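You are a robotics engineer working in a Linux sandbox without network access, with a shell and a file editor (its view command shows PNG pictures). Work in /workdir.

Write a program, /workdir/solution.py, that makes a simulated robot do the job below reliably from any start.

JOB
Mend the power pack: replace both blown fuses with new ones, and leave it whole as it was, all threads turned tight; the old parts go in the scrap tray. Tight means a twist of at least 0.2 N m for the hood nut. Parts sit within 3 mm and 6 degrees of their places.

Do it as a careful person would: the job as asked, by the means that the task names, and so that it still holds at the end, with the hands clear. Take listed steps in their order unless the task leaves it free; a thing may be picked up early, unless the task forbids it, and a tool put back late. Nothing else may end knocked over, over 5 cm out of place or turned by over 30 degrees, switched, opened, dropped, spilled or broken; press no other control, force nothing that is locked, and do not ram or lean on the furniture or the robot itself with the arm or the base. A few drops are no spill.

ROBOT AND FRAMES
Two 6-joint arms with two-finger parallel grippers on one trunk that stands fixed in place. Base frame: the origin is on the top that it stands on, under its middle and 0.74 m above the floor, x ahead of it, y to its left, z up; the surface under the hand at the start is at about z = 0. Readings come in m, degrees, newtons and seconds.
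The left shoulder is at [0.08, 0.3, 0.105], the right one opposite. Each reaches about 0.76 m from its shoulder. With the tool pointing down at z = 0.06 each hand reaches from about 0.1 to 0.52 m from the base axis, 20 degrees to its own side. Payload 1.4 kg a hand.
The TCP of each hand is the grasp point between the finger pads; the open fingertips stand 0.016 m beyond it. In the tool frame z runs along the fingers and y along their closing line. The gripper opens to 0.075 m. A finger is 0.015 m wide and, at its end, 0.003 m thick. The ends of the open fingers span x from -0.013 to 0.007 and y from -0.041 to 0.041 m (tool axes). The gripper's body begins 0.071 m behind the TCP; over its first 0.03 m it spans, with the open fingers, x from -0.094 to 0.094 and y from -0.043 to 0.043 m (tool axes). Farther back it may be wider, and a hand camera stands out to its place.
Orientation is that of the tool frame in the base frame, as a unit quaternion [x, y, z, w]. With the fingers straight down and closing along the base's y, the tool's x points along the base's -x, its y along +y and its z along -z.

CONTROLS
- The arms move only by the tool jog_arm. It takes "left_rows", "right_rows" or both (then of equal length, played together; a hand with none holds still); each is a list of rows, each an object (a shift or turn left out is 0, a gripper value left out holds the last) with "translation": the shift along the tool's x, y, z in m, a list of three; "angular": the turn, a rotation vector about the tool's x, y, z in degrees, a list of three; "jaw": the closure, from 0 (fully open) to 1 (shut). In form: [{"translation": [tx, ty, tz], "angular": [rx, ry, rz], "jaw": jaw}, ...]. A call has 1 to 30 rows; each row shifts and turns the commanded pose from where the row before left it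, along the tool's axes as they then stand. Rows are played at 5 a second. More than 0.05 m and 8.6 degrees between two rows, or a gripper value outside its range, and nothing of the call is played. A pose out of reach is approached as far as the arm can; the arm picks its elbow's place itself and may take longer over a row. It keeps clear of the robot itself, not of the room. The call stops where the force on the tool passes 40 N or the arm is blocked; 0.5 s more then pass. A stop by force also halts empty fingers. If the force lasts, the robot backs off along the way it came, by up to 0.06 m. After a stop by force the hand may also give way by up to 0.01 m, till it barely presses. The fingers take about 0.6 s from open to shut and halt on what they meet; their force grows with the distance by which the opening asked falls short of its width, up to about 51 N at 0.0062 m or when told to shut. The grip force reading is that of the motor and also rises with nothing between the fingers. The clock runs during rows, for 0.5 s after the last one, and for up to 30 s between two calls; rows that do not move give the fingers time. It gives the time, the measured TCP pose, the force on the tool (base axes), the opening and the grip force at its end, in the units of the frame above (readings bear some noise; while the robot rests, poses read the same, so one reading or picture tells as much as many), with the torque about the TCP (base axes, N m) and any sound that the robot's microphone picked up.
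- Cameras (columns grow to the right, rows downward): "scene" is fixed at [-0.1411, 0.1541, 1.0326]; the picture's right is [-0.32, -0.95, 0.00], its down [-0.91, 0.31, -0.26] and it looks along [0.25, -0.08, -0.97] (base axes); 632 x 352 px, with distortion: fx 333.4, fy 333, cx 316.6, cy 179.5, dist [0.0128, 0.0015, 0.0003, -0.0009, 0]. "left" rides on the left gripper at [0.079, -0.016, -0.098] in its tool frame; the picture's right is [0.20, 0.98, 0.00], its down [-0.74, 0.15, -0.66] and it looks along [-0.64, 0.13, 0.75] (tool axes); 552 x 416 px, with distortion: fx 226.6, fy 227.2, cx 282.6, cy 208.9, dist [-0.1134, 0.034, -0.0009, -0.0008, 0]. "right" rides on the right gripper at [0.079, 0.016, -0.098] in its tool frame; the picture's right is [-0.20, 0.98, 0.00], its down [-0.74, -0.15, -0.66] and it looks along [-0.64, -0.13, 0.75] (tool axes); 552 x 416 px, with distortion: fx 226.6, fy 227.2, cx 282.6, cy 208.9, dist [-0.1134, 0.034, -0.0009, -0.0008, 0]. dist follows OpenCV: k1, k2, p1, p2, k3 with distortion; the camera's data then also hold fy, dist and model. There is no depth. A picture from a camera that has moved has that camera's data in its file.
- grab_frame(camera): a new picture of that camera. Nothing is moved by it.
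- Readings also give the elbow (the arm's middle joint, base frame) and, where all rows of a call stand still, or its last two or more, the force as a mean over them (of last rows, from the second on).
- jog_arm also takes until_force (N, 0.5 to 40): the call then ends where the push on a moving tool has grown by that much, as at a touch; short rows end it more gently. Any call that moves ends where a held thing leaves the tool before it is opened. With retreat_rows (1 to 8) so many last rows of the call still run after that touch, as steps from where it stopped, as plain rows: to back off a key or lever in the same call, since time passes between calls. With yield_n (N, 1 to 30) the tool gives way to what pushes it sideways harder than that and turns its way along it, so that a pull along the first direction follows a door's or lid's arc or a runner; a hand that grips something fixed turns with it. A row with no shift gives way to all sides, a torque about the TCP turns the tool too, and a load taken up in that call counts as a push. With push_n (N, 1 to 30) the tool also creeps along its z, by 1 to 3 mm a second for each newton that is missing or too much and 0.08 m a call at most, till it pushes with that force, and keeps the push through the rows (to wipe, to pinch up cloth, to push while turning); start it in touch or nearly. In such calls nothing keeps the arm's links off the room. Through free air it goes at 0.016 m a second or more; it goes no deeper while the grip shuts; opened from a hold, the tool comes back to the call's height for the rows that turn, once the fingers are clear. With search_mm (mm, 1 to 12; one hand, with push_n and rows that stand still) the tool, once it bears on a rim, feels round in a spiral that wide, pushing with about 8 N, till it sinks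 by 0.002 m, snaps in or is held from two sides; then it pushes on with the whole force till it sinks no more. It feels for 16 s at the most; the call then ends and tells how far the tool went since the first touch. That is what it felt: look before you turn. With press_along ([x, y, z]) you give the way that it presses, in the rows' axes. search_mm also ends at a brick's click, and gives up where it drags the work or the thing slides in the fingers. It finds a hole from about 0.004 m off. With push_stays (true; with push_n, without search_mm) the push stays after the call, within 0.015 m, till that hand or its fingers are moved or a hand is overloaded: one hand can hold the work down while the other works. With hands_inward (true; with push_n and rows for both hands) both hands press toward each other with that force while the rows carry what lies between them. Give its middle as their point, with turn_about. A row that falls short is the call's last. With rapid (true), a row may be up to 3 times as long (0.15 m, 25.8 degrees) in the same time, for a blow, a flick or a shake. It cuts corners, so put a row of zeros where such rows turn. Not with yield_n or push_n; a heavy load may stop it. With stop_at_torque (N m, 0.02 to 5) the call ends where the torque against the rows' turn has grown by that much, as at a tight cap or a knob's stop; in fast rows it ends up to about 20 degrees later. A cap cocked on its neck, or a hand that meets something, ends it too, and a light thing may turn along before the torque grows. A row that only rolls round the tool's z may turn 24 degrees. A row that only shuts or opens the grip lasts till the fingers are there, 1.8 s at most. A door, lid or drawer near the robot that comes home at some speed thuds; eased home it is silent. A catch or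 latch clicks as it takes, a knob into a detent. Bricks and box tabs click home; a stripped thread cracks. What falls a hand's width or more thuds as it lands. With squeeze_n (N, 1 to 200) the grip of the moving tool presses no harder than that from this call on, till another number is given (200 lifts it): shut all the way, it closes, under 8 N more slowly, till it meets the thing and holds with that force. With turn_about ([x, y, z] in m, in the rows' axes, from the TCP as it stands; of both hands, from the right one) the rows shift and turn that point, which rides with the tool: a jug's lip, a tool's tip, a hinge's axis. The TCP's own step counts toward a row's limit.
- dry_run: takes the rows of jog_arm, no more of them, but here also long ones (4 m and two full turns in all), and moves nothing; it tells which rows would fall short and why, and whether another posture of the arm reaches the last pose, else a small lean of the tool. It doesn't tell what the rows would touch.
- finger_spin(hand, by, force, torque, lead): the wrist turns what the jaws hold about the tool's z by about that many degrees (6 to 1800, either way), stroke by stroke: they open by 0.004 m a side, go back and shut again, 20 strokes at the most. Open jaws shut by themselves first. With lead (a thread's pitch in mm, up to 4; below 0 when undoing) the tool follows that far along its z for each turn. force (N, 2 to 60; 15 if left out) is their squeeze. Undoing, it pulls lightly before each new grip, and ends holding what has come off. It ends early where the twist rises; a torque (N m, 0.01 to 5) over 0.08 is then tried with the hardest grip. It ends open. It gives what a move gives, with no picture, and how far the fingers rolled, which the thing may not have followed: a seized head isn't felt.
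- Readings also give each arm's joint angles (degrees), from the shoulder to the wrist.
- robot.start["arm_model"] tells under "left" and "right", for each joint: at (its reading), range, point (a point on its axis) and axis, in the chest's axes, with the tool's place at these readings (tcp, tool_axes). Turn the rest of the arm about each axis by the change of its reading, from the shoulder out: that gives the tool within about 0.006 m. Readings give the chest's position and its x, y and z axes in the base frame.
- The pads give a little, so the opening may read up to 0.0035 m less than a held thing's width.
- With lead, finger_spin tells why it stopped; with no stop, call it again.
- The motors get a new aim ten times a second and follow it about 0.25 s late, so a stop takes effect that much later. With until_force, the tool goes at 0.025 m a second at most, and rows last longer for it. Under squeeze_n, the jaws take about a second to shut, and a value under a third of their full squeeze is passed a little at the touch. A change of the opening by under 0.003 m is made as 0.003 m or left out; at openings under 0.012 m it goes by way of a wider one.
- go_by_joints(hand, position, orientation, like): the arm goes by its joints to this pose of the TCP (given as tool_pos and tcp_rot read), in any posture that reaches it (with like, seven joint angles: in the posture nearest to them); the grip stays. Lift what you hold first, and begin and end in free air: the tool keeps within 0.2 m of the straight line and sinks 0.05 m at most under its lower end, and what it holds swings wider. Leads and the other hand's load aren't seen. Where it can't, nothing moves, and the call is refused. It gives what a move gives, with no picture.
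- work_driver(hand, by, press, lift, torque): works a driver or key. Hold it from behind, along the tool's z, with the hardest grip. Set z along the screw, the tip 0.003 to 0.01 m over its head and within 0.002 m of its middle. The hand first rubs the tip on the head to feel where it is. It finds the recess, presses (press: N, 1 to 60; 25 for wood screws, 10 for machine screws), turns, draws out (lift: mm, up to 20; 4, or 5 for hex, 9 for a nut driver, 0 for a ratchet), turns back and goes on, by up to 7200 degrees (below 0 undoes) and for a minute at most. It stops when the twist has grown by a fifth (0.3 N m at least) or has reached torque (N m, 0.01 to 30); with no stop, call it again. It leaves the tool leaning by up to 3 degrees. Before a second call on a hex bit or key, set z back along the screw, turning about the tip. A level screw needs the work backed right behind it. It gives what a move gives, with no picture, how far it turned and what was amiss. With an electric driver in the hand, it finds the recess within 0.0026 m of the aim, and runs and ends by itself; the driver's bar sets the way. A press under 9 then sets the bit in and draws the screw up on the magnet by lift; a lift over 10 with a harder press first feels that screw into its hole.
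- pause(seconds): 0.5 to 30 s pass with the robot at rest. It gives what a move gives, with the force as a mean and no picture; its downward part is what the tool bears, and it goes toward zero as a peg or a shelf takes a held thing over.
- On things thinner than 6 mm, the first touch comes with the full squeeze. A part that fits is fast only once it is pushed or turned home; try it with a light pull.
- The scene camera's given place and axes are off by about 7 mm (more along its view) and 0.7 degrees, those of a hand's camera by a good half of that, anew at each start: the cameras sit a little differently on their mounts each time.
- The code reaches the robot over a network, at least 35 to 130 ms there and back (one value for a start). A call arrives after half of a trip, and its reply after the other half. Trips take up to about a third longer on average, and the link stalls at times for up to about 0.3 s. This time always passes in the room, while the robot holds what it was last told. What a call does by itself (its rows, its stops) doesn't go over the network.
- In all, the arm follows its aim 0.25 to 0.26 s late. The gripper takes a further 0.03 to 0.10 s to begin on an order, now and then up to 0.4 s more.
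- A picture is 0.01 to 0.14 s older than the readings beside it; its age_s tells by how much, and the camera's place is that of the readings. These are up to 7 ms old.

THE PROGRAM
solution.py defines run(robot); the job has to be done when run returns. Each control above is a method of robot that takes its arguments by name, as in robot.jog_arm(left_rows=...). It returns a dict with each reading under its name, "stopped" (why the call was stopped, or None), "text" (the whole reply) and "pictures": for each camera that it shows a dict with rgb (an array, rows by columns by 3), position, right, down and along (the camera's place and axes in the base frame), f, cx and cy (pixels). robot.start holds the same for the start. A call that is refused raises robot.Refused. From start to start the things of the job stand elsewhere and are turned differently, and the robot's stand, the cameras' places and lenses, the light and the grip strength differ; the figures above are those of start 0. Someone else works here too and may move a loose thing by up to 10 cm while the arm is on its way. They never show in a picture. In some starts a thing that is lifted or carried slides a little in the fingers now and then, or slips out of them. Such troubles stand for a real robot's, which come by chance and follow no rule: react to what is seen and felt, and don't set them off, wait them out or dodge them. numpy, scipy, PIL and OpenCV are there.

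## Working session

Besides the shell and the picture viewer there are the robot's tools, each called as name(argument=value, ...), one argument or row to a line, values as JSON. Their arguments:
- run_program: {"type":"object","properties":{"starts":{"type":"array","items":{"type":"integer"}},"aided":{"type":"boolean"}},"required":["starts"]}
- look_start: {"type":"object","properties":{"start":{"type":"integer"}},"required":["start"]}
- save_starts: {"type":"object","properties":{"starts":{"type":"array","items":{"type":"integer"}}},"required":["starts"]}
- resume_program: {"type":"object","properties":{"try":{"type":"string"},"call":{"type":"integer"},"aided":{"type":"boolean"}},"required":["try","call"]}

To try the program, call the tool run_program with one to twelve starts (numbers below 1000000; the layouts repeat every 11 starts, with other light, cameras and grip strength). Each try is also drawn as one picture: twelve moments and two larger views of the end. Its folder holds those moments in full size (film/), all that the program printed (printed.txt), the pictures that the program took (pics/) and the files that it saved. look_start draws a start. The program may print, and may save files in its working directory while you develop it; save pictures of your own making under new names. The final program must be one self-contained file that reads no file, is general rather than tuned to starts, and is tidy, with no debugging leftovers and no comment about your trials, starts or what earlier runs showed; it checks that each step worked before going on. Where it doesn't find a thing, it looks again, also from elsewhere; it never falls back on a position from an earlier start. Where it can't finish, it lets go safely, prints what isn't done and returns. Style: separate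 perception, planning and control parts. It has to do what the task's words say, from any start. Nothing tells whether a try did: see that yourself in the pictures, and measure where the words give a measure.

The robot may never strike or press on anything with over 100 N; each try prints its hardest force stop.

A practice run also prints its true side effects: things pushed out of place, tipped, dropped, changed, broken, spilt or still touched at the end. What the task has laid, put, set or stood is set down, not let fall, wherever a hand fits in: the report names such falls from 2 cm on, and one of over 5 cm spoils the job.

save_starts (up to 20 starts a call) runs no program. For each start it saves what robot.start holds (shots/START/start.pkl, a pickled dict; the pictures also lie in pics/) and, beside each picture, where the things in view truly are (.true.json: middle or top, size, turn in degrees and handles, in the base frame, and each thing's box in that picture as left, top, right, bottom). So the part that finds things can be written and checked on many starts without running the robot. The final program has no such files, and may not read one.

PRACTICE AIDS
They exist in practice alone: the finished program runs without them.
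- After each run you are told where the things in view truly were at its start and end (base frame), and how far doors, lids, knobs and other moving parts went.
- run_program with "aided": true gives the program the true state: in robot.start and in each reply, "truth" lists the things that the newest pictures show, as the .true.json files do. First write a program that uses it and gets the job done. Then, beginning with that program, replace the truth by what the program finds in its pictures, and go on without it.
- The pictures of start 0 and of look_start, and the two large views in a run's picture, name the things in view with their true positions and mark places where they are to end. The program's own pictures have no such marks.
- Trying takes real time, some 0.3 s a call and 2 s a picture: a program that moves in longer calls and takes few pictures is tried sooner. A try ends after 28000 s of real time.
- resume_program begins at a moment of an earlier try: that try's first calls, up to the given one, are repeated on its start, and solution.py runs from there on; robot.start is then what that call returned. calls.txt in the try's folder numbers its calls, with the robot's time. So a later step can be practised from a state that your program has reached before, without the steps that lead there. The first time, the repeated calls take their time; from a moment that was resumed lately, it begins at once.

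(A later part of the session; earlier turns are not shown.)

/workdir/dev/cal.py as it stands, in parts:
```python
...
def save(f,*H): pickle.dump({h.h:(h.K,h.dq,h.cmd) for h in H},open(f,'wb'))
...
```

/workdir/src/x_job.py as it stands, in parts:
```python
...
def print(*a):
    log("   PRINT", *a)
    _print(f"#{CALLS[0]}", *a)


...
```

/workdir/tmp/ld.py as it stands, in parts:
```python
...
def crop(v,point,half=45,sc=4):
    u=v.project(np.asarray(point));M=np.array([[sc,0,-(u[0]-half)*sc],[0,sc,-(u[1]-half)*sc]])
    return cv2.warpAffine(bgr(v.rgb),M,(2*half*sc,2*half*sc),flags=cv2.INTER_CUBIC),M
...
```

run_program(
  starts=[143,144,145,146,147,148,149,150,151,152,153,154],
)

```text
start 143: the program ran to its end; ended at 1676 s after 1248 calls; force stops 0; side effects: none; picture: runs/061_start143/film.png
truly, at the start (base frame, m): power pack hood middle [0.135, -0.06, 0.082], turned -90.0 degrees; new fuse middle [0.0, 0.119, 0.005], turned -70.0 degrees; new fuse middle [0.125, -0.19, 0.005], turned 124.0 degrees; hood nut middle [0.135, 0.012, 0.097], turned -90.0 degrees; hood nut middle [0.135, -0.132, 0.097], turned -90.0 degrees; scrap tray top [0.19, 0.155, 0.004], turned -90.0 degrees; scrap tray middle [0.19, 0.155, 0.011], turned -90.0 degrees; power pack leaflet middle [0.43, -0.016, 0.133], turned -107.0 degrees; nail brush middle [0.46, 0.62, 0.137], turned -10.0 degrees; power pack chassis middle [0.135, -0.06, 0.051], turned -90.0 degrees; safety goggles middle [0.3, 0.66, 0.157], turned -75.0 degrees; fuse rest middle [0.065, 0.145, 0.011], turned -90.0 degrees; cross screwdriver middle [0.62, 0.64, 0.135], turned -70.0 degrees
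truly, at the end (base frame, m): power pack hood middle [0.134, -0.059, 0.082], turned -90.0 degrees; hood nut middle [0.135, 0.012, 0.097], turned 121.0 degrees; hood nut middle [0.135, -0.132, 0.097], turned -29.0 degrees; blown fuse middle [0.191, 0.182, 0.009], turned -90.0 degrees; blown fuse middle [0.193, 0.132, 0.009], turned 0.0 degrees; scrap tray top [0.19, 0.155, 0.004], turned -90.0 degrees; scrap tray middle [0.19, 0.155, 0.011], turned -90.0 degrees; safety goggles middle [0.3, 0.66, 0.157], turned -75.0 degrees; fuse rest middle [0.065, 0.145, 0.011], turned -90.0 degrees; nail brush middle [0.46, 0.62, 0.137], turned -10.0 degrees; power pack chassis middle [0.135, -0.06, 0.051], turned -90.0 degrees; power pack leaflet middle [0.43, -0.016, 0.133], turned -107.0 degrees
Trying to screw the first nut tight: the nut on edge slipped out of the fingers.
Trying to screw the first nut tight: the nut on edge slipped out of the fingers.
Trying to screw the first nut tight: there is no good grasp of the nut on edge.
The power pack is mended.

start 144: the program ran to its end; ended at 945 s after 582 calls; force stops 0; side effects: none; picture: runs/061_start144/film.png
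truly, at the start (base frame, m): power pack hood middle [0.135, -0.06, 0.082], turned -90.0 degrees; new fuse middle [0.013, 0.094, 0.015], turned 46.0 degrees; new fuse middle [0.114, 0.076, 0.005], turned -61.0 degrees; hood nut middle [0.135, 0.012, 0.097], turned -90.0 degrees; hood nut middle [0.135, -0.132, 0.097], turned -90.0 degrees; scrap tray top [0.19, 0.155, 0.004], turned -90.0 degrees; scrap tray middle [0.19, 0.155, 0.011], turned -90.0 degrees; nail brush middle [0.46, 0.62, 0.137], turned -10.0 degrees; power pack leaflet middle [0.4, -0.181, 0.133], turned -105.0 degrees; cross screwdriver middle [0.62, 0.64, 0.135], turned -70.0 degrees; power pack chassis middle [0.135, -0.06, 0.051], turned -90.0 degrees; fuse rest middle [0.025, 0.108, 0.011], turned -120.0 degrees
truly, at the end (base frame, m): power pack hood middle [0.135, -0.059, 0.082], turned -90.0 degrees; hood nut middle [0.135, 0.012, 0.097], turned -45.0 degrees; hood nut middle [0.134, -0.132, 0.097], turned -32.0 degrees; blown fuse middle [0.191, 0.179, 0.009], turned -60.0 degrees; blown fuse middle [0.19, 0.133, 0.009], turned 0.0 degrees; scrap tray top [0.19, 0.155, 0.004], turned -90.0 degrees; power pack leaflet middle [0.4, -0.181, 0.133], turned -105.0 degrees; scrap tray middle [0.19, 0.155, 0.011], turned -90.0 degrees; power pack chassis middle [0.135, -0.06, 0.051], turned -90.0 degrees; fuse rest middle [0.025, 0.106, 0.011], turned -120.0 degrees
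The power pack is mended.

start 145: the program ran to its end; ended at 832 s after 533 calls; force stops 0; side effects: none; picture: runs/061_start145/film.png
truly, at the start (base frame, m): power pack hood middle [0.135, -0.06, 0.082], turned -90.0 degrees; new fuse middle [0.126, 0.053, 0.005], turned 0.0 degrees; new fuse middle [0.265, -0.063, 0.005], turned -125.0 degrees; hood nut middle [0.135, 0.012, 0.097], turned -90.0 degrees; hood nut middle [0.135, -0.132, 0.097], turned -90.0 degrees; scrap tray top [0.19, 0.155, 0.004], turned -90.0 degrees; power pack leaflet middle [0.451, -0.097, 0.133], turned -89.0 degrees; scrap tray middle [0.19, 0.155, 0.011], turned -90.0 degrees; power pack chassis middle [0.135, -0.06, 0.051], turned -90.0 degrees; nail brush middle [0.46, 0.62, 0.137], turned -10.0 degrees; safety goggles middle [0.3, 0.66, 0.157], turned -75.0 degrees; fuse rest middle [0.065, 0.145, 0.011], turned -90.0 degrees; cross screwdriver middle [0.62, 0.64, 0.135], turned -70.0 degrees
truly, at the end (base frame, m): power pack hood middle [0.136, -0.06, 0.082], turned -90.0 degrees; hood nut middle [0.135, 0.012, 0.097], turned -37.0 degrees; hood nut middle [0.135, -0.132, 0.097], turned -75.0 degrees; blown fuse middle [0.19, 0.182, 0.009], turned -90.0 degrees; blown fuse middle [0.193, 0.132, 0.009], turned 0.0 degrees; scrap tray top [0.19, 0.155, 0.004], turned -90.0 degrees; scrap tray middle [0.19, 0.155, 0.011], turned -90.0 degrees; safety goggles middle [0.3, 0.66, 0.157], turned -75.0 degrees; fuse rest middle [0.065, 0.145, 0.011], turned -90.0 degrees; power pack leaflet middle [0.451, -0.097, 0.133], turned -89.0 degrees; nail brush middle [0.46, 0.62, 0.137], turned -10.0 degrees; power pack chassis middle [0.135, -0.06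, 0.051], turned -90.0 degrees
The power pack is mended.

start 146: the program ran to its end; ended at 1073 s after 710 calls; force stops 0; side effects: none; picture: runs/061_start146/film.png
truly, at the start (base frame, m): power pack hood middle [0.135, -0.06, 0.082], turned -90.0 degrees; new fuse middle [0.245, -0.027, 0.005], turned -121.0 degrees; new fuse middle [-0.022, 0.178, 0.005], turned -136.0 degrees; hood nut middle [0.135, 0.012, 0.097], turned -90.0 degrees; hood nut middle [0.135, -0.132, 0.097], turned -90.0 degrees; scrap tray top [0.19, 0.155, 0.004], turned -90.0 degrees; power pack leaflet middle [0.449, -0.09, 0.133], turned -85.0 degrees; scrap tray middle [0.19, 0.155, 0.011], turned -90.0 degrees; power pack chassis middle [0.135, -0.06, 0.051], turned -90.0 degrees; nail brush middle [0.46, 0.62, 0.137], turned -10.0 degrees; safety goggles middle [0.3, 0.66, 0.157], turned -75.0 degrees; fuse rest middle [0.065, 0.145, 0.011], turned -90.0 degrees; cross screwdriver middle [0.62, 0.64, 0.135], turned -70.0 degrees
truly, at the end (base frame, m): power pack hood middle [0.136, -0.06, 0.082], turned -90.0 degrees; hood nut middle [0.135, 0.012, 0.097], turned 114.0 degrees; hood nut middle [0.135, -0.132, 0.097], turned -30.0 degrees; blown fuse middle [0.189, 0.183, 0.009], turned -90.0 degrees; blown fuse middle [0.191, 0.134, 0.009], turned 0.0 degrees; scrap tray top [0.19, 0.155, 0.004], turned -90.0 degrees; scrap tray middle [0.19, 0.155, 0.011], turned -90.0 degrees; safety goggles middle [0.3, 0.66, 0.157], turned -75.0 degrees; fuse rest middle [0.065, 0.145, 0.011], turned -90.0 degrees; power pack leaflet middle [0.449, -0.09, 0.133], turned -85.0 degrees; nail brush middle [0.46, 0.62, 0.137], turned -10.0 degrees;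 power pack chassis middle [0.135, -0.06, 0.051], turned -90.0 degrees
The power pack is mended.

start 147: the program ran to its end; ended at 867 s after 571 calls; force stops 0; side effects: none; picture: runs/061_start147/film.png
truly, at the start (base frame, m): power pack hood middle [0.135, -0.06, 0.082], turned -90.0 degrees; new fuse middle [0.218, 0.065, 0.005], turned -172.0 degrees; new fuse middle [0.039, -0.117, 0.005], turned -156.0 degrees; hood nut middle [0.135, 0.012, 0.097], turned -90.0 degrees; hood nut middle [0.135, -0.132, 0.097], turned -90.0 degrees; scrap tray top [0.19, 0.155, 0.004], turned -90.0 degrees; scrap tray middle [0.19, 0.155, 0.011], turned -90.0 degrees; nail brush middle [0.46, 0.62, 0.137], turned -10.0 degrees; power pack leaflet middle [0.411, -0.056, 0.133], turned -98.0 degrees; fuse rest middle [0.065, 0.145, 0.011], turned -90.0 degrees; cross screwdriver middle [0.62, 0.64, 0.135], turned -70.0 degrees; power pack chassis middle [0.135, -0.06, 0.051], turned -90.0 degrees
truly, at the end (base frame, m): power pack hood middle [0.136, -0.059, 0.082], turned -90.0 degrees; hood nut middle [0.135, 0.012, 0.097], turned -62.0 degrees; hood nut middle [0.135, -0.132, 0.097], turned -74.0 degrees; blown fuse middle [0.189, 0.182, 0.009], turned -60.0 degrees; blown fuse middle [0.191, 0.132, 0.009], turned 0.0 degrees; scrap tray top [0.19, 0.155, 0.004], turned -90.0 degrees; scrap tray middle [0.19, 0.155, 0.011], turned -90.0 degrees; fuse rest middle [0.065, 0.145, 0.011], turned -90.0 degrees; power pack leaflet middle [0.411, -0.056, 0.133], turned -98.0 degrees; power pack chassis middle [0.135, -0.06, 0.051], turned -90.0 degrees
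The power pack is mended.

start 148: the program ran to its end; ended at 1033 s after 696 calls; force stops 0; side effects: none; picture: runs/061_start148/film.png
truly, at the start (base frame, m): power pack hood middle [0.135, -0.06, 0.082], turned -90.0 degrees; new fuse middle [0.105, 0.092, 0.005], turned 162.0 degrees; new fuse middle [-0.012, 0.201, 0.005], turned 103.0 degrees; hood nut middle [0.135, 0.012, 0.097], turned -90.0 degrees; hood nut middle [0.135, -0.132, 0.097], turned -90.0 degrees; scrap tray top [0.19, 0.155, 0.004], turned -90.0 degrees; power pack leaflet middle [0.433, -0.06, 0.133], turned -75.0 degrees; scrap tray middle [0.19, 0.155, 0.011], turned -90.0 degrees; power pack chassis middle [0.135, -0.06, 0.051], turned -90.0 degrees; nail brush middle [0.46, 0.62, 0.137], turned -10.0 degrees; fuse rest middle [0.065, 0.145, 0.011], turned -90.0 degrees; cross screwdriver middle [0.62, 0.64, 0.135], turned -70.0 degrees
truly, at the end (base frame, m): power pack hood middle [0.134, -0.059, 0.082], turned -90.0 degrees; hood nut middle [0.135, 0.012, 0.097], turned 151.0 degrees; hood nut middle [0.134, -0.132, 0.097], turned 44.0 degrees; blown fuse middle [0.188, 0.18, 0.009], turned -90.0 degrees; blown fuse middle [0.191, 0.133, 0.009], turned 0.0 degrees; scrap tray top [0.19, 0.155, 0.004], turned -90.0 degrees; scrap tray middle [0.19, 0.155, 0.011], turned -90.0 degrees; fuse rest middle [0.065, 0.145, 0.011], turned -90.0 degrees; power pack chassis middle [0.135, -0.06, 0.051], turned -90.0 degrees; power pack leaflet middle [0.433, -0.06, 0.133], turned -75.0 degrees
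The power pack is mended.

start 149: the program ran to its end; ended at 931 s after 617 calls; force stops 0; side effects: none; picture: runs/061_start149/film.png
truly, at the start (base frame, m): power pack hood middle [0.135, -0.06, 0.082], turned -90.0 degrees; new fuse middle [0.0, 0.2, 0.005], turned 114.0 degrees; new fuse middle [0.1, 0.066, 0.005], turned 141.0 degrees; hood nut middle [0.135, 0.012, 0.097], turned -90.0 degrees; hood nut middle [0.135, -0.132, 0.097], turned -90.0 degrees; scrap tray top [0.19, 0.155, 0.004], turned -90.0 degrees; scrap tray middle [0.19, 0.155, 0.011], turned -90.0 degrees; power pack leaflet middle [0.454, -0.019, 0.133], turned -76.0 degrees; nail brush middle [0.46, 0.62, 0.137], turned -10.0 degrees; power pack chassis middle [0.135, -0.06, 0.051], turned -90.0 degrees; fuse rest middle [0.065, 0.145, 0.011], turned -90.0 degrees; cross screwdriver middle [0.62, 0.64, 0.135], turned -70.0 degrees
truly, at the end (base frame, m): power pack hood middle [0.134, -0.059, 0.082], turned -90.0 degrees; hood nut middle [0.135, 0.012, 0.097], turned -116.0 degrees; hood nut middle [0.135, -0.132, 0.097], turned -26.0 degrees; blown fuse middle [0.188, 0.182, 0.009], turned -60.0 degrees; blown fuse middle [0.191, 0.133, 0.009], turned 0.0 degrees; scrap tray top [0.19, 0.155, 0.004], turned -90.0 degrees; scrap tray middle [0.19, 0.155, 0.011], turned -90.0 degrees; fuse rest middle [0.065, 0.145, 0.011], turned -90.0 degrees; power pack chassis middle [0.135, -0.06, 0.051], turned -90.0 degrees; power pack leaflet middle [0.454, -0.019, 0.133], turned -76.0 degrees
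The power pack is mended.

start 150: the program ran to its end; ended at 997 s after 642 calls; force stops 0; side effects: none; picture: runs/061_start150/film.png
truly, at the start (base frame, m): power pack hood middle [0.135, -0.06, 0.082], turned -90.0 degrees; new fuse middle [0.255, -0.035, 0.005], turned 23.0 degrees; new fuse middle [0.092, 0.106, 0.005], turned 86.0 degrees; hood nut middle [0.135, 0.012, 0.097], turned -90.0 degrees; hood nut middle [0.135, -0.132, 0.097], turned -90.0 degrees; scrap tray top [0.19, 0.155, 0.004], turned -90.0 degrees; power pack leaflet middle [0.428, -0.133, 0.133], turned -81.0 degrees; scrap tray middle [0.19, 0.155, 0.011], turned -90.0 degrees; power pack chassis middle [0.135, -0.06, 0.051], turned -90.0 degrees; nail brush middle [0.46, 0.62, 0.137], turned -10.0 degrees; safety goggles middle [0.3, 0.66, 0.157], turned -75.0 degrees; fuse rest middle [0.056, 0.157, 0.011], turned -88.0 degrees; cross screwdriver middle [0.62, 0.64, 0.135], turned -70.0 degrees
truly, at the end (base frame, m): power pack hood middle [0.135, -0.059, 0.082], turned -90.0 degrees; hood nut middle [0.135, 0.012, 0.097], turned -34.0 degrees; hood nut middle [0.134, -0.132, 0.097], turned -29.0 degrees; blown fuse middle [0.188, 0.182, 0.009], turned -90.0 degrees; blown fuse middle [0.193, 0.132, 0.009], turned 0.0 degrees; scrap tray top [0.19, 0.155, 0.004], turned -90.0 degrees; scrap tray middle [0.19, 0.155, 0.011], turned -90.0 degrees; power pack leaflet middle [0.428, -0.133, 0.133], turned -81.0 degrees; safety goggles middle [0.3, 0.66, 0.157], turned -75.0 degrees; fuse rest middle [0.056, 0.157, 0.011], turned -87.0 degrees; nail brush middle [0.46, 0.62, 0.137], turned -10.0 degrees; power pack chassis middle [0.135,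 -0.06, 0.051], turned -90.0 degrees
The power pack is mended.

start 151: the program ran to its end; ended at 897 s after 577 calls; force stops 0; side effects: none; picture: runs/061_start151/film.png
truly, at the start (base frame, m): power pack hood middle [0.135, -0.06, 0.082], turned -90.0 degrees; new fuse middle [0.249, -0.067, 0.005], turned 140.0 degrees; new fuse middle [-0.037, 0.131, 0.005], turned -71.0 degrees; hood nut middle [0.135, 0.012, 0.097], turned -90.0 degrees; hood nut middle [0.135, -0.132, 0.097], turned -90.0 degrees; scrap tray top [0.19, 0.155, 0.004], turned -90.0 degrees; scrap tray middle [0.19, 0.155, 0.011], turned -90.0 degrees; power pack leaflet middle [0.427, -0.035, 0.133], turned -89.0 degrees; power pack chassis middle [0.135, -0.06, 0.051], turned -90.0 degrees; nail brush middle [0.46, 0.62, 0.137], turned -10.0 degrees; safety goggles middle [0.3, 0.66, 0.157], turned -75.0 degrees; fuse rest middle [0.065, 0.145, 0.011], turned -90.0 degrees; cross screwdriver middle [0.62, 0.64, 0.135], turned -70.0 degrees
truly, at the end (base frame, m): power pack hood middle [0.136, -0.059, 0.082], turned -90.0 degrees; hood nut middle [0.135, 0.012, 0.097], turned -159.0 degrees; hood nut middle [0.135, -0.132, 0.097], turned -24.0 degrees; blown fuse middle [0.188, 0.182, 0.009], turned -60.0 degrees; blown fuse middle [0.193, 0.132, 0.009], turned 0.0 degrees; scrap tray top [0.19, 0.155, 0.004], turned -90.0 degrees; scrap tray middle [0.19, 0.155, 0.011], turned -90.0 degrees; safety goggles middle [0.3, 0.66, 0.157], turned -75.0 degrees; fuse rest middle [0.065, 0.145, 0.011], turned -90.0 degrees; nail brush middle [0.46, 0.62, 0.137], turned -10.0 degrees; power pack chassis middle [0.135, -0.06, 0.051], turned -90.0 degrees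; power pack leaflet middle [0.427, -0.035, 0.133], turned -89.0 degrees
The power pack is mended.

start 152: the program ran to its end; ended at 914 s after 587 calls; force stops 0; side effects: none; picture: runs/061_start152/film.png
truly, at the start (base frame, m): power pack hood middle [0.135, -0.06, 0.082], turned -90.0 degrees; new fuse middle [-0.024, 0.161, 0.005], turned 96.0 degrees; new fuse middle [-0.045, 0.121, 0.005], turned -61.0 degrees; hood nut middle [0.135, 0.012, 0.097], turned -90.0 degrees; hood nut middle [0.135, -0.132, 0.097], turned -90.0 degrees; scrap tray top [0.19, 0.155, 0.004], turned -90.0 degrees; power pack leaflet middle [0.416, -0.146, 0.133], turned -85.0 degrees; scrap tray middle [0.19, 0.155, 0.011], turned -90.0 degrees; power pack chassis middle [0.135, -0.06, 0.051], turned -90.0 degrees; nail brush middle [0.46, 0.62, 0.137], turned -10.0 degrees; fuse rest middle [0.063, 0.155, 0.011], turned -86.0 degrees; cross screwdriver middle [0.62, 0.64, 0.135], turned -70.0 degrees
truly, at the end (base frame, m): power pack hood middle [0.136, -0.059, 0.082], turned -90.0 degrees; hood nut middle [0.135, 0.012, 0.097], turned -38.0 degrees; hood nut middle [0.135, -0.132, 0.097], turned -30.0 degrees; blown fuse middle [0.188, 0.182, 0.009], turned -90.0 degrees; blown fuse middle [0.192, 0.135, 0.009], turned 1.0 degrees; scrap tray top [0.19, 0.155, 0.004], turned -90.0 degrees; scrap tray middle [0.19, 0.155, 0.011], turned -90.0 degrees; power pack leaflet middle [0.416, -0.146, 0.133], turned -85.0 degrees; fuse rest middle [0.063, 0.155, 0.011], turned -86.0 degrees; power pack chassis middle [0.135, -0.06, 0.051], turned -90.0 degrees
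The power pack is mended.

start 153: the program ran to its end; ended at 948 s after 579 calls; force stops 0; side effects: none; picture: runs/061_start153/film.png
truly, at the start (base frame, m): power pack hood middle [0.135, -0.06, 0.082], turned -90.0 degrees; new fuse middle [0.09, 0.081, 0.005], turned 167.0 degrees; new fuse middle [-0.034, 0.08, 0.005], turned -161.0 degrees; hood nut middle [0.135, 0.012, 0.097], turned -90.0 degrees; hood nut middle [0.135, -0.132, 0.097], turned -90.0 degrees; scrap tray top [0.19, 0.155, 0.004], turned -90.0 degrees; power pack leaflet middle [0.375, -0.04, 0.133], turned -93.0 degrees; scrap tray middle [0.19, 0.155, 0.011], turned -90.0 degrees; nail brush middle [0.46, 0.62, 0.137], turned -10.0 degrees; power pack chassis middle [0.135, -0.06, 0.051], turned -90.0 degrees; safety goggles middle [0.3, 0.66, 0.157], turned -75.0 degrees; cross screwdriver middle [0.62, 0.64, 0.135], turned -70.0 degrees; fuse rest middle [-0.006, 0.159, 0.011], turned -104.0 degrees
truly, at the end (base frame, m): power pack hood middle [0.135, -0.059, 0.082], turned -90.0 degrees; hood nut middle [0.135, 0.012, 0.097], turned -104.0 degrees; hood nut middle [0.134, -0.132, 0.097], turned -48.0 degrees; blown fuse middle [0.19, 0.18, 0.009], turned -90.0 degrees; blown fuse middle [0.193, 0.131, 0.009], turned 0.0 degrees; scrap tray top [0.19, 0.155, 0.004], turned -90.0 degrees; scrap tray middle [0.19, 0.155, 0.011], turned -90.0 degrees; safety goggles middle [0.3, 0.66, 0.157], turned -75.0 degrees; power pack chassis middle [0.134, -0.06, 0.051], turned -90.0 degrees; nail brush middle [0.46, 0.62, 0.137], turned -10.0 degrees; power pack leaflet middle [0.375, -0.04, 0.133], turned -93.0 degrees; fuse rest middle [-0.006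, 0.159, 0.011], turned -104.0 degrees
The power pack is mended.

start 154: the program ran to its end; ended at 947 s after 631 calls; force stops 0; side effects: none; picture: runs/061_start154/film.png
truly, at the start (base frame, m): power pack hood middle [0.135, -0.06, 0.082], turned -90.0 degrees; new fuse middle [0.0, 0.119, 0.005], turned -70.0 degrees; new fuse middle [0.125, -0.19, 0.005], turned 124.0 degrees; hood nut middle [0.135, 0.012, 0.097], turned -90.0 degrees; hood nut middle [0.135, -0.132, 0.097], turned -90.0 degrees; scrap tray middle [0.19, 0.155, 0.011], turned -90.0 degrees; power pack leaflet middle [0.43, -0.016, 0.133], turned -107.0 degrees; nail brush middle [0.46, 0.62, 0.137], turned -10.0 degrees; power pack chassis middle [0.135, -0.06, 0.051], turned -90.0 degrees; safety goggles middle [0.3, 0.66, 0.157], turned -75.0 degrees; fuse rest middle [0.065, 0.145, 0.011], turned -90.0 degrees; cross screwdriver middle [0.62, 0.64, 0.135], turned -70.0 degrees
truly, at the end (base frame, m): power pack hood middle [0.135, -0.059, 0.082], turned -90.0 degrees; hood nut middle [0.135, 0.012, 0.097], turned -67.0 degrees; hood nut middle [0.134, -0.132, 0.097], turned -26.0 degrees; blown fuse middle [0.191, 0.181, 0.009], turned -90.0 degrees; blown fuse middle [0.192, 0.133, 0.009], turned 0.0 degrees; scrap tray top [0.19, 0.155, 0.004], turned -90.0 degrees; scrap tray middle [0.19, 0.155, 0.011], turned -90.0 degrees; safety goggles middle [0.3, 0.66, 0.157], turned -75.0 degrees; fuse rest middle [0.065, 0.145, 0.011], turned -90.0 degrees; nail brush middle [0.46, 0.62, 0.137], turned -10.0 degrees; power pack chassis middle [0.135, -0.06, 0.051], turned -90.0 degrees; power pack leaflet middle [0.43, -0.016, 0.133], turned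 -107.0 degrees
The power pack is mended.
```

```bash
cd /workdir/runs/061_start143; ls | head; ls pics | wc -l; ls pics | tail -130 | tr '\n' ' ' | cut -c1-2500; head -3 calls.txt; cat pics/$(ls pics | grep json | tail -1) | head -40 | tr -d '\n ' | cut -c1-600
```

```text
calls.txt
film
film.png
pics
printed.txt
solution.py
306
486_right.json 486_right.png 490_right.json 490_right.png 498_right.json 498_right.png 504_left.json 504_left.png 507_left.json 507_left.png 510_left.json 510_left.png 537_left.json 537_left.png 540_left.json 540_left.png 544_left.json 544_left.png 547_left.json 547_left.png 554_left.json 554_left.png 583_left.json 583_left.png 586_left.json 586_left.png 589_left.json 589_left.png 592_left.json 592_left.png 596_left.json 596_left.png 599_left.json 599_left.png 603_left.json 603_left.png 631_left.json 631_left.png 634_left.json 634_left.png 637_left.json 637_left.png 639_left.json 639_left.png 669_left.json 669_left.png 672_left.json 672_left.png 676_left.json 676_left.png 678_left.json 678_left.png 682_left.json 682_left.png 687_left.json 687_left.png 694_left.json 694_left.png 722_left.json 722_left.png 725_left.json 725_left.png 730_left.json 730_left.png 734_left.json 734_left.png 739_left.json 739_left.png 765_left.json 765_left.png 768_left.json 768_left.png 773_left.json 773_left.png 775_left.json 775_left.png 792_left.json 792_left.png 795_left.json 795_left.png 797_left.json 797_left.png 799_left.json 799_left.png 822_left.json 822_left.png 825_left.json 825_left.png 829_left.json 829_left.png 832_left.json 832_left.png 835_left.json 835_left.png 862_left.json 862_left.png 865_left.json 865_left.png 872_left.json 872_left.png 875_left.json 875_left.png 895_left.json 895_left.png 898_left.json 898_left.png 902_left.json 902_left.png 905_left.json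 905_left.png 907_left.json 907_left.png 935_left.json 935_left.png 938_left.json 938_left.png 940_left.json 940_left.png 945_left.json 945_left.png 964_left.json 964_left.png 967_left.json 967_left.png 971_left.json 971_left.png 975_left.json 975_left.png 980_left.json 980_left.png 
1 1.5 s jog_arm
2 2.8 s jog_arm
3 5.0 s jog_arm
{"position":[0.2129,0.0932,0.1315],"right":[-0.3131,0.9494,-0.0249],"down":[0.7167,0.2535,0.6497],"along":[0.6231,0.1856,-0.7598],"f":226.6,"cx":282.6,"cy":208.9,"fy":227.2,"dist":[-0.1134,0.034,-0.0009,-0.0008,0],"model":"radial","age_s":0.021}
```

View /workdir/runs/061_start143/film.png

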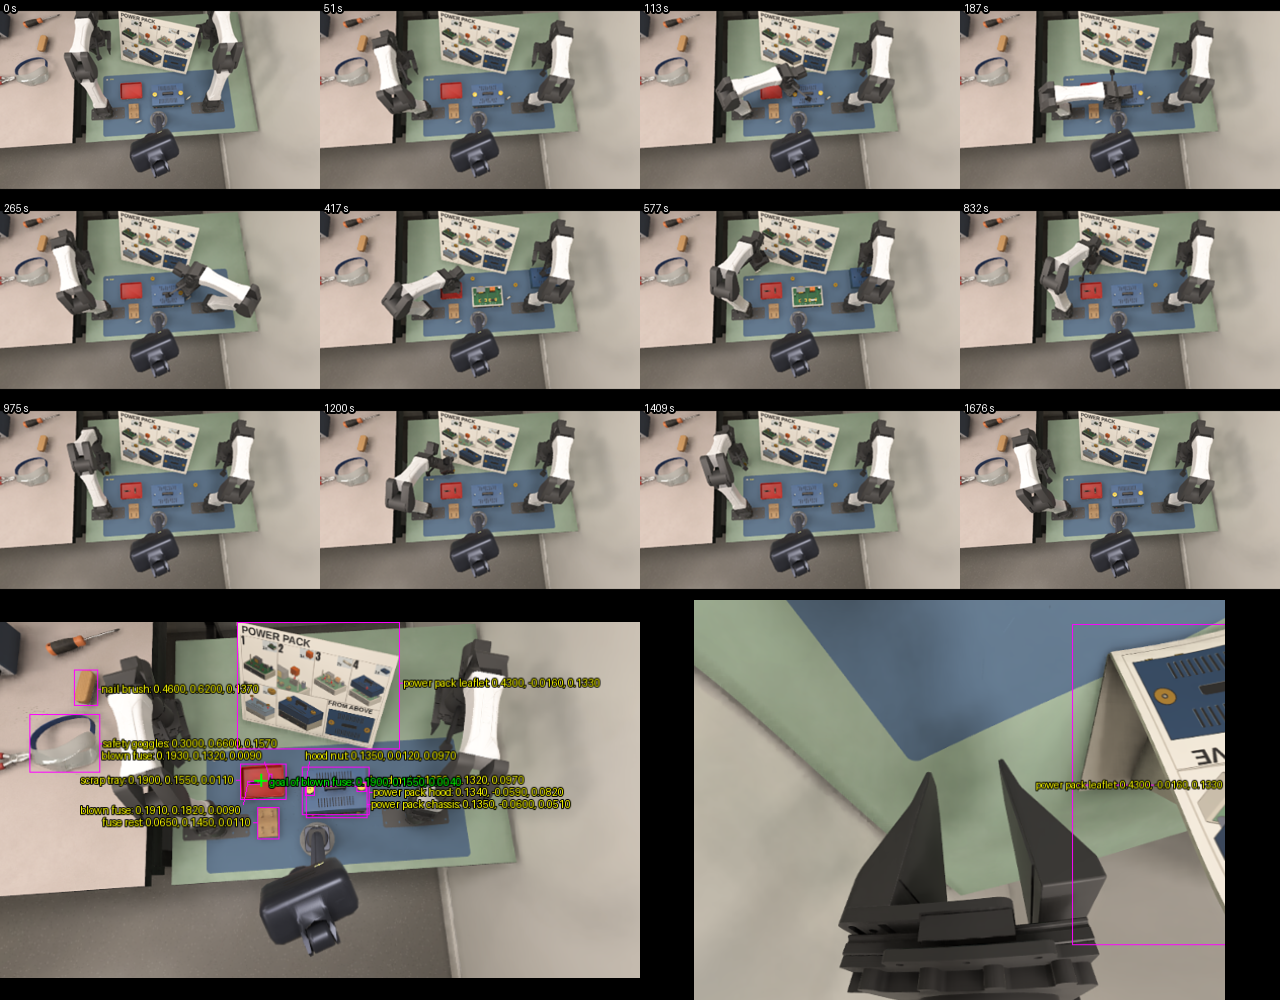

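```bash
cd /workdir/runs/061_start143; python3 - <<'E'
from PIL import Image, ImageDraw
import glob,re
fs=sorted(glob.glob('pics/*_left.png'),key=lambda f:int(re.findall(r'\d+',f)[0]))
fs=[f for f in fs if 500<=int(re.findall(r'\d+',f)[0])<=1110]
print(len(fs))
n=10;w,h=190,150
o=Image.new('RGB',(w*n,h*((len(fs)+n-1)//n)))
for k,f in enumerate(fs):
    c=Image.open(f).convert('RGB').crop((170,150,420,347)).resize((w,h));ImageDraw.Draw(c).text((2,2),re.findall(r'\d+',f)[0],fill=(255,255,0))
    o.paste(c,(w*(k%n),h*(k//n)))
o.save('/workdir/tmp/a.png')
E
```

```text
75
```

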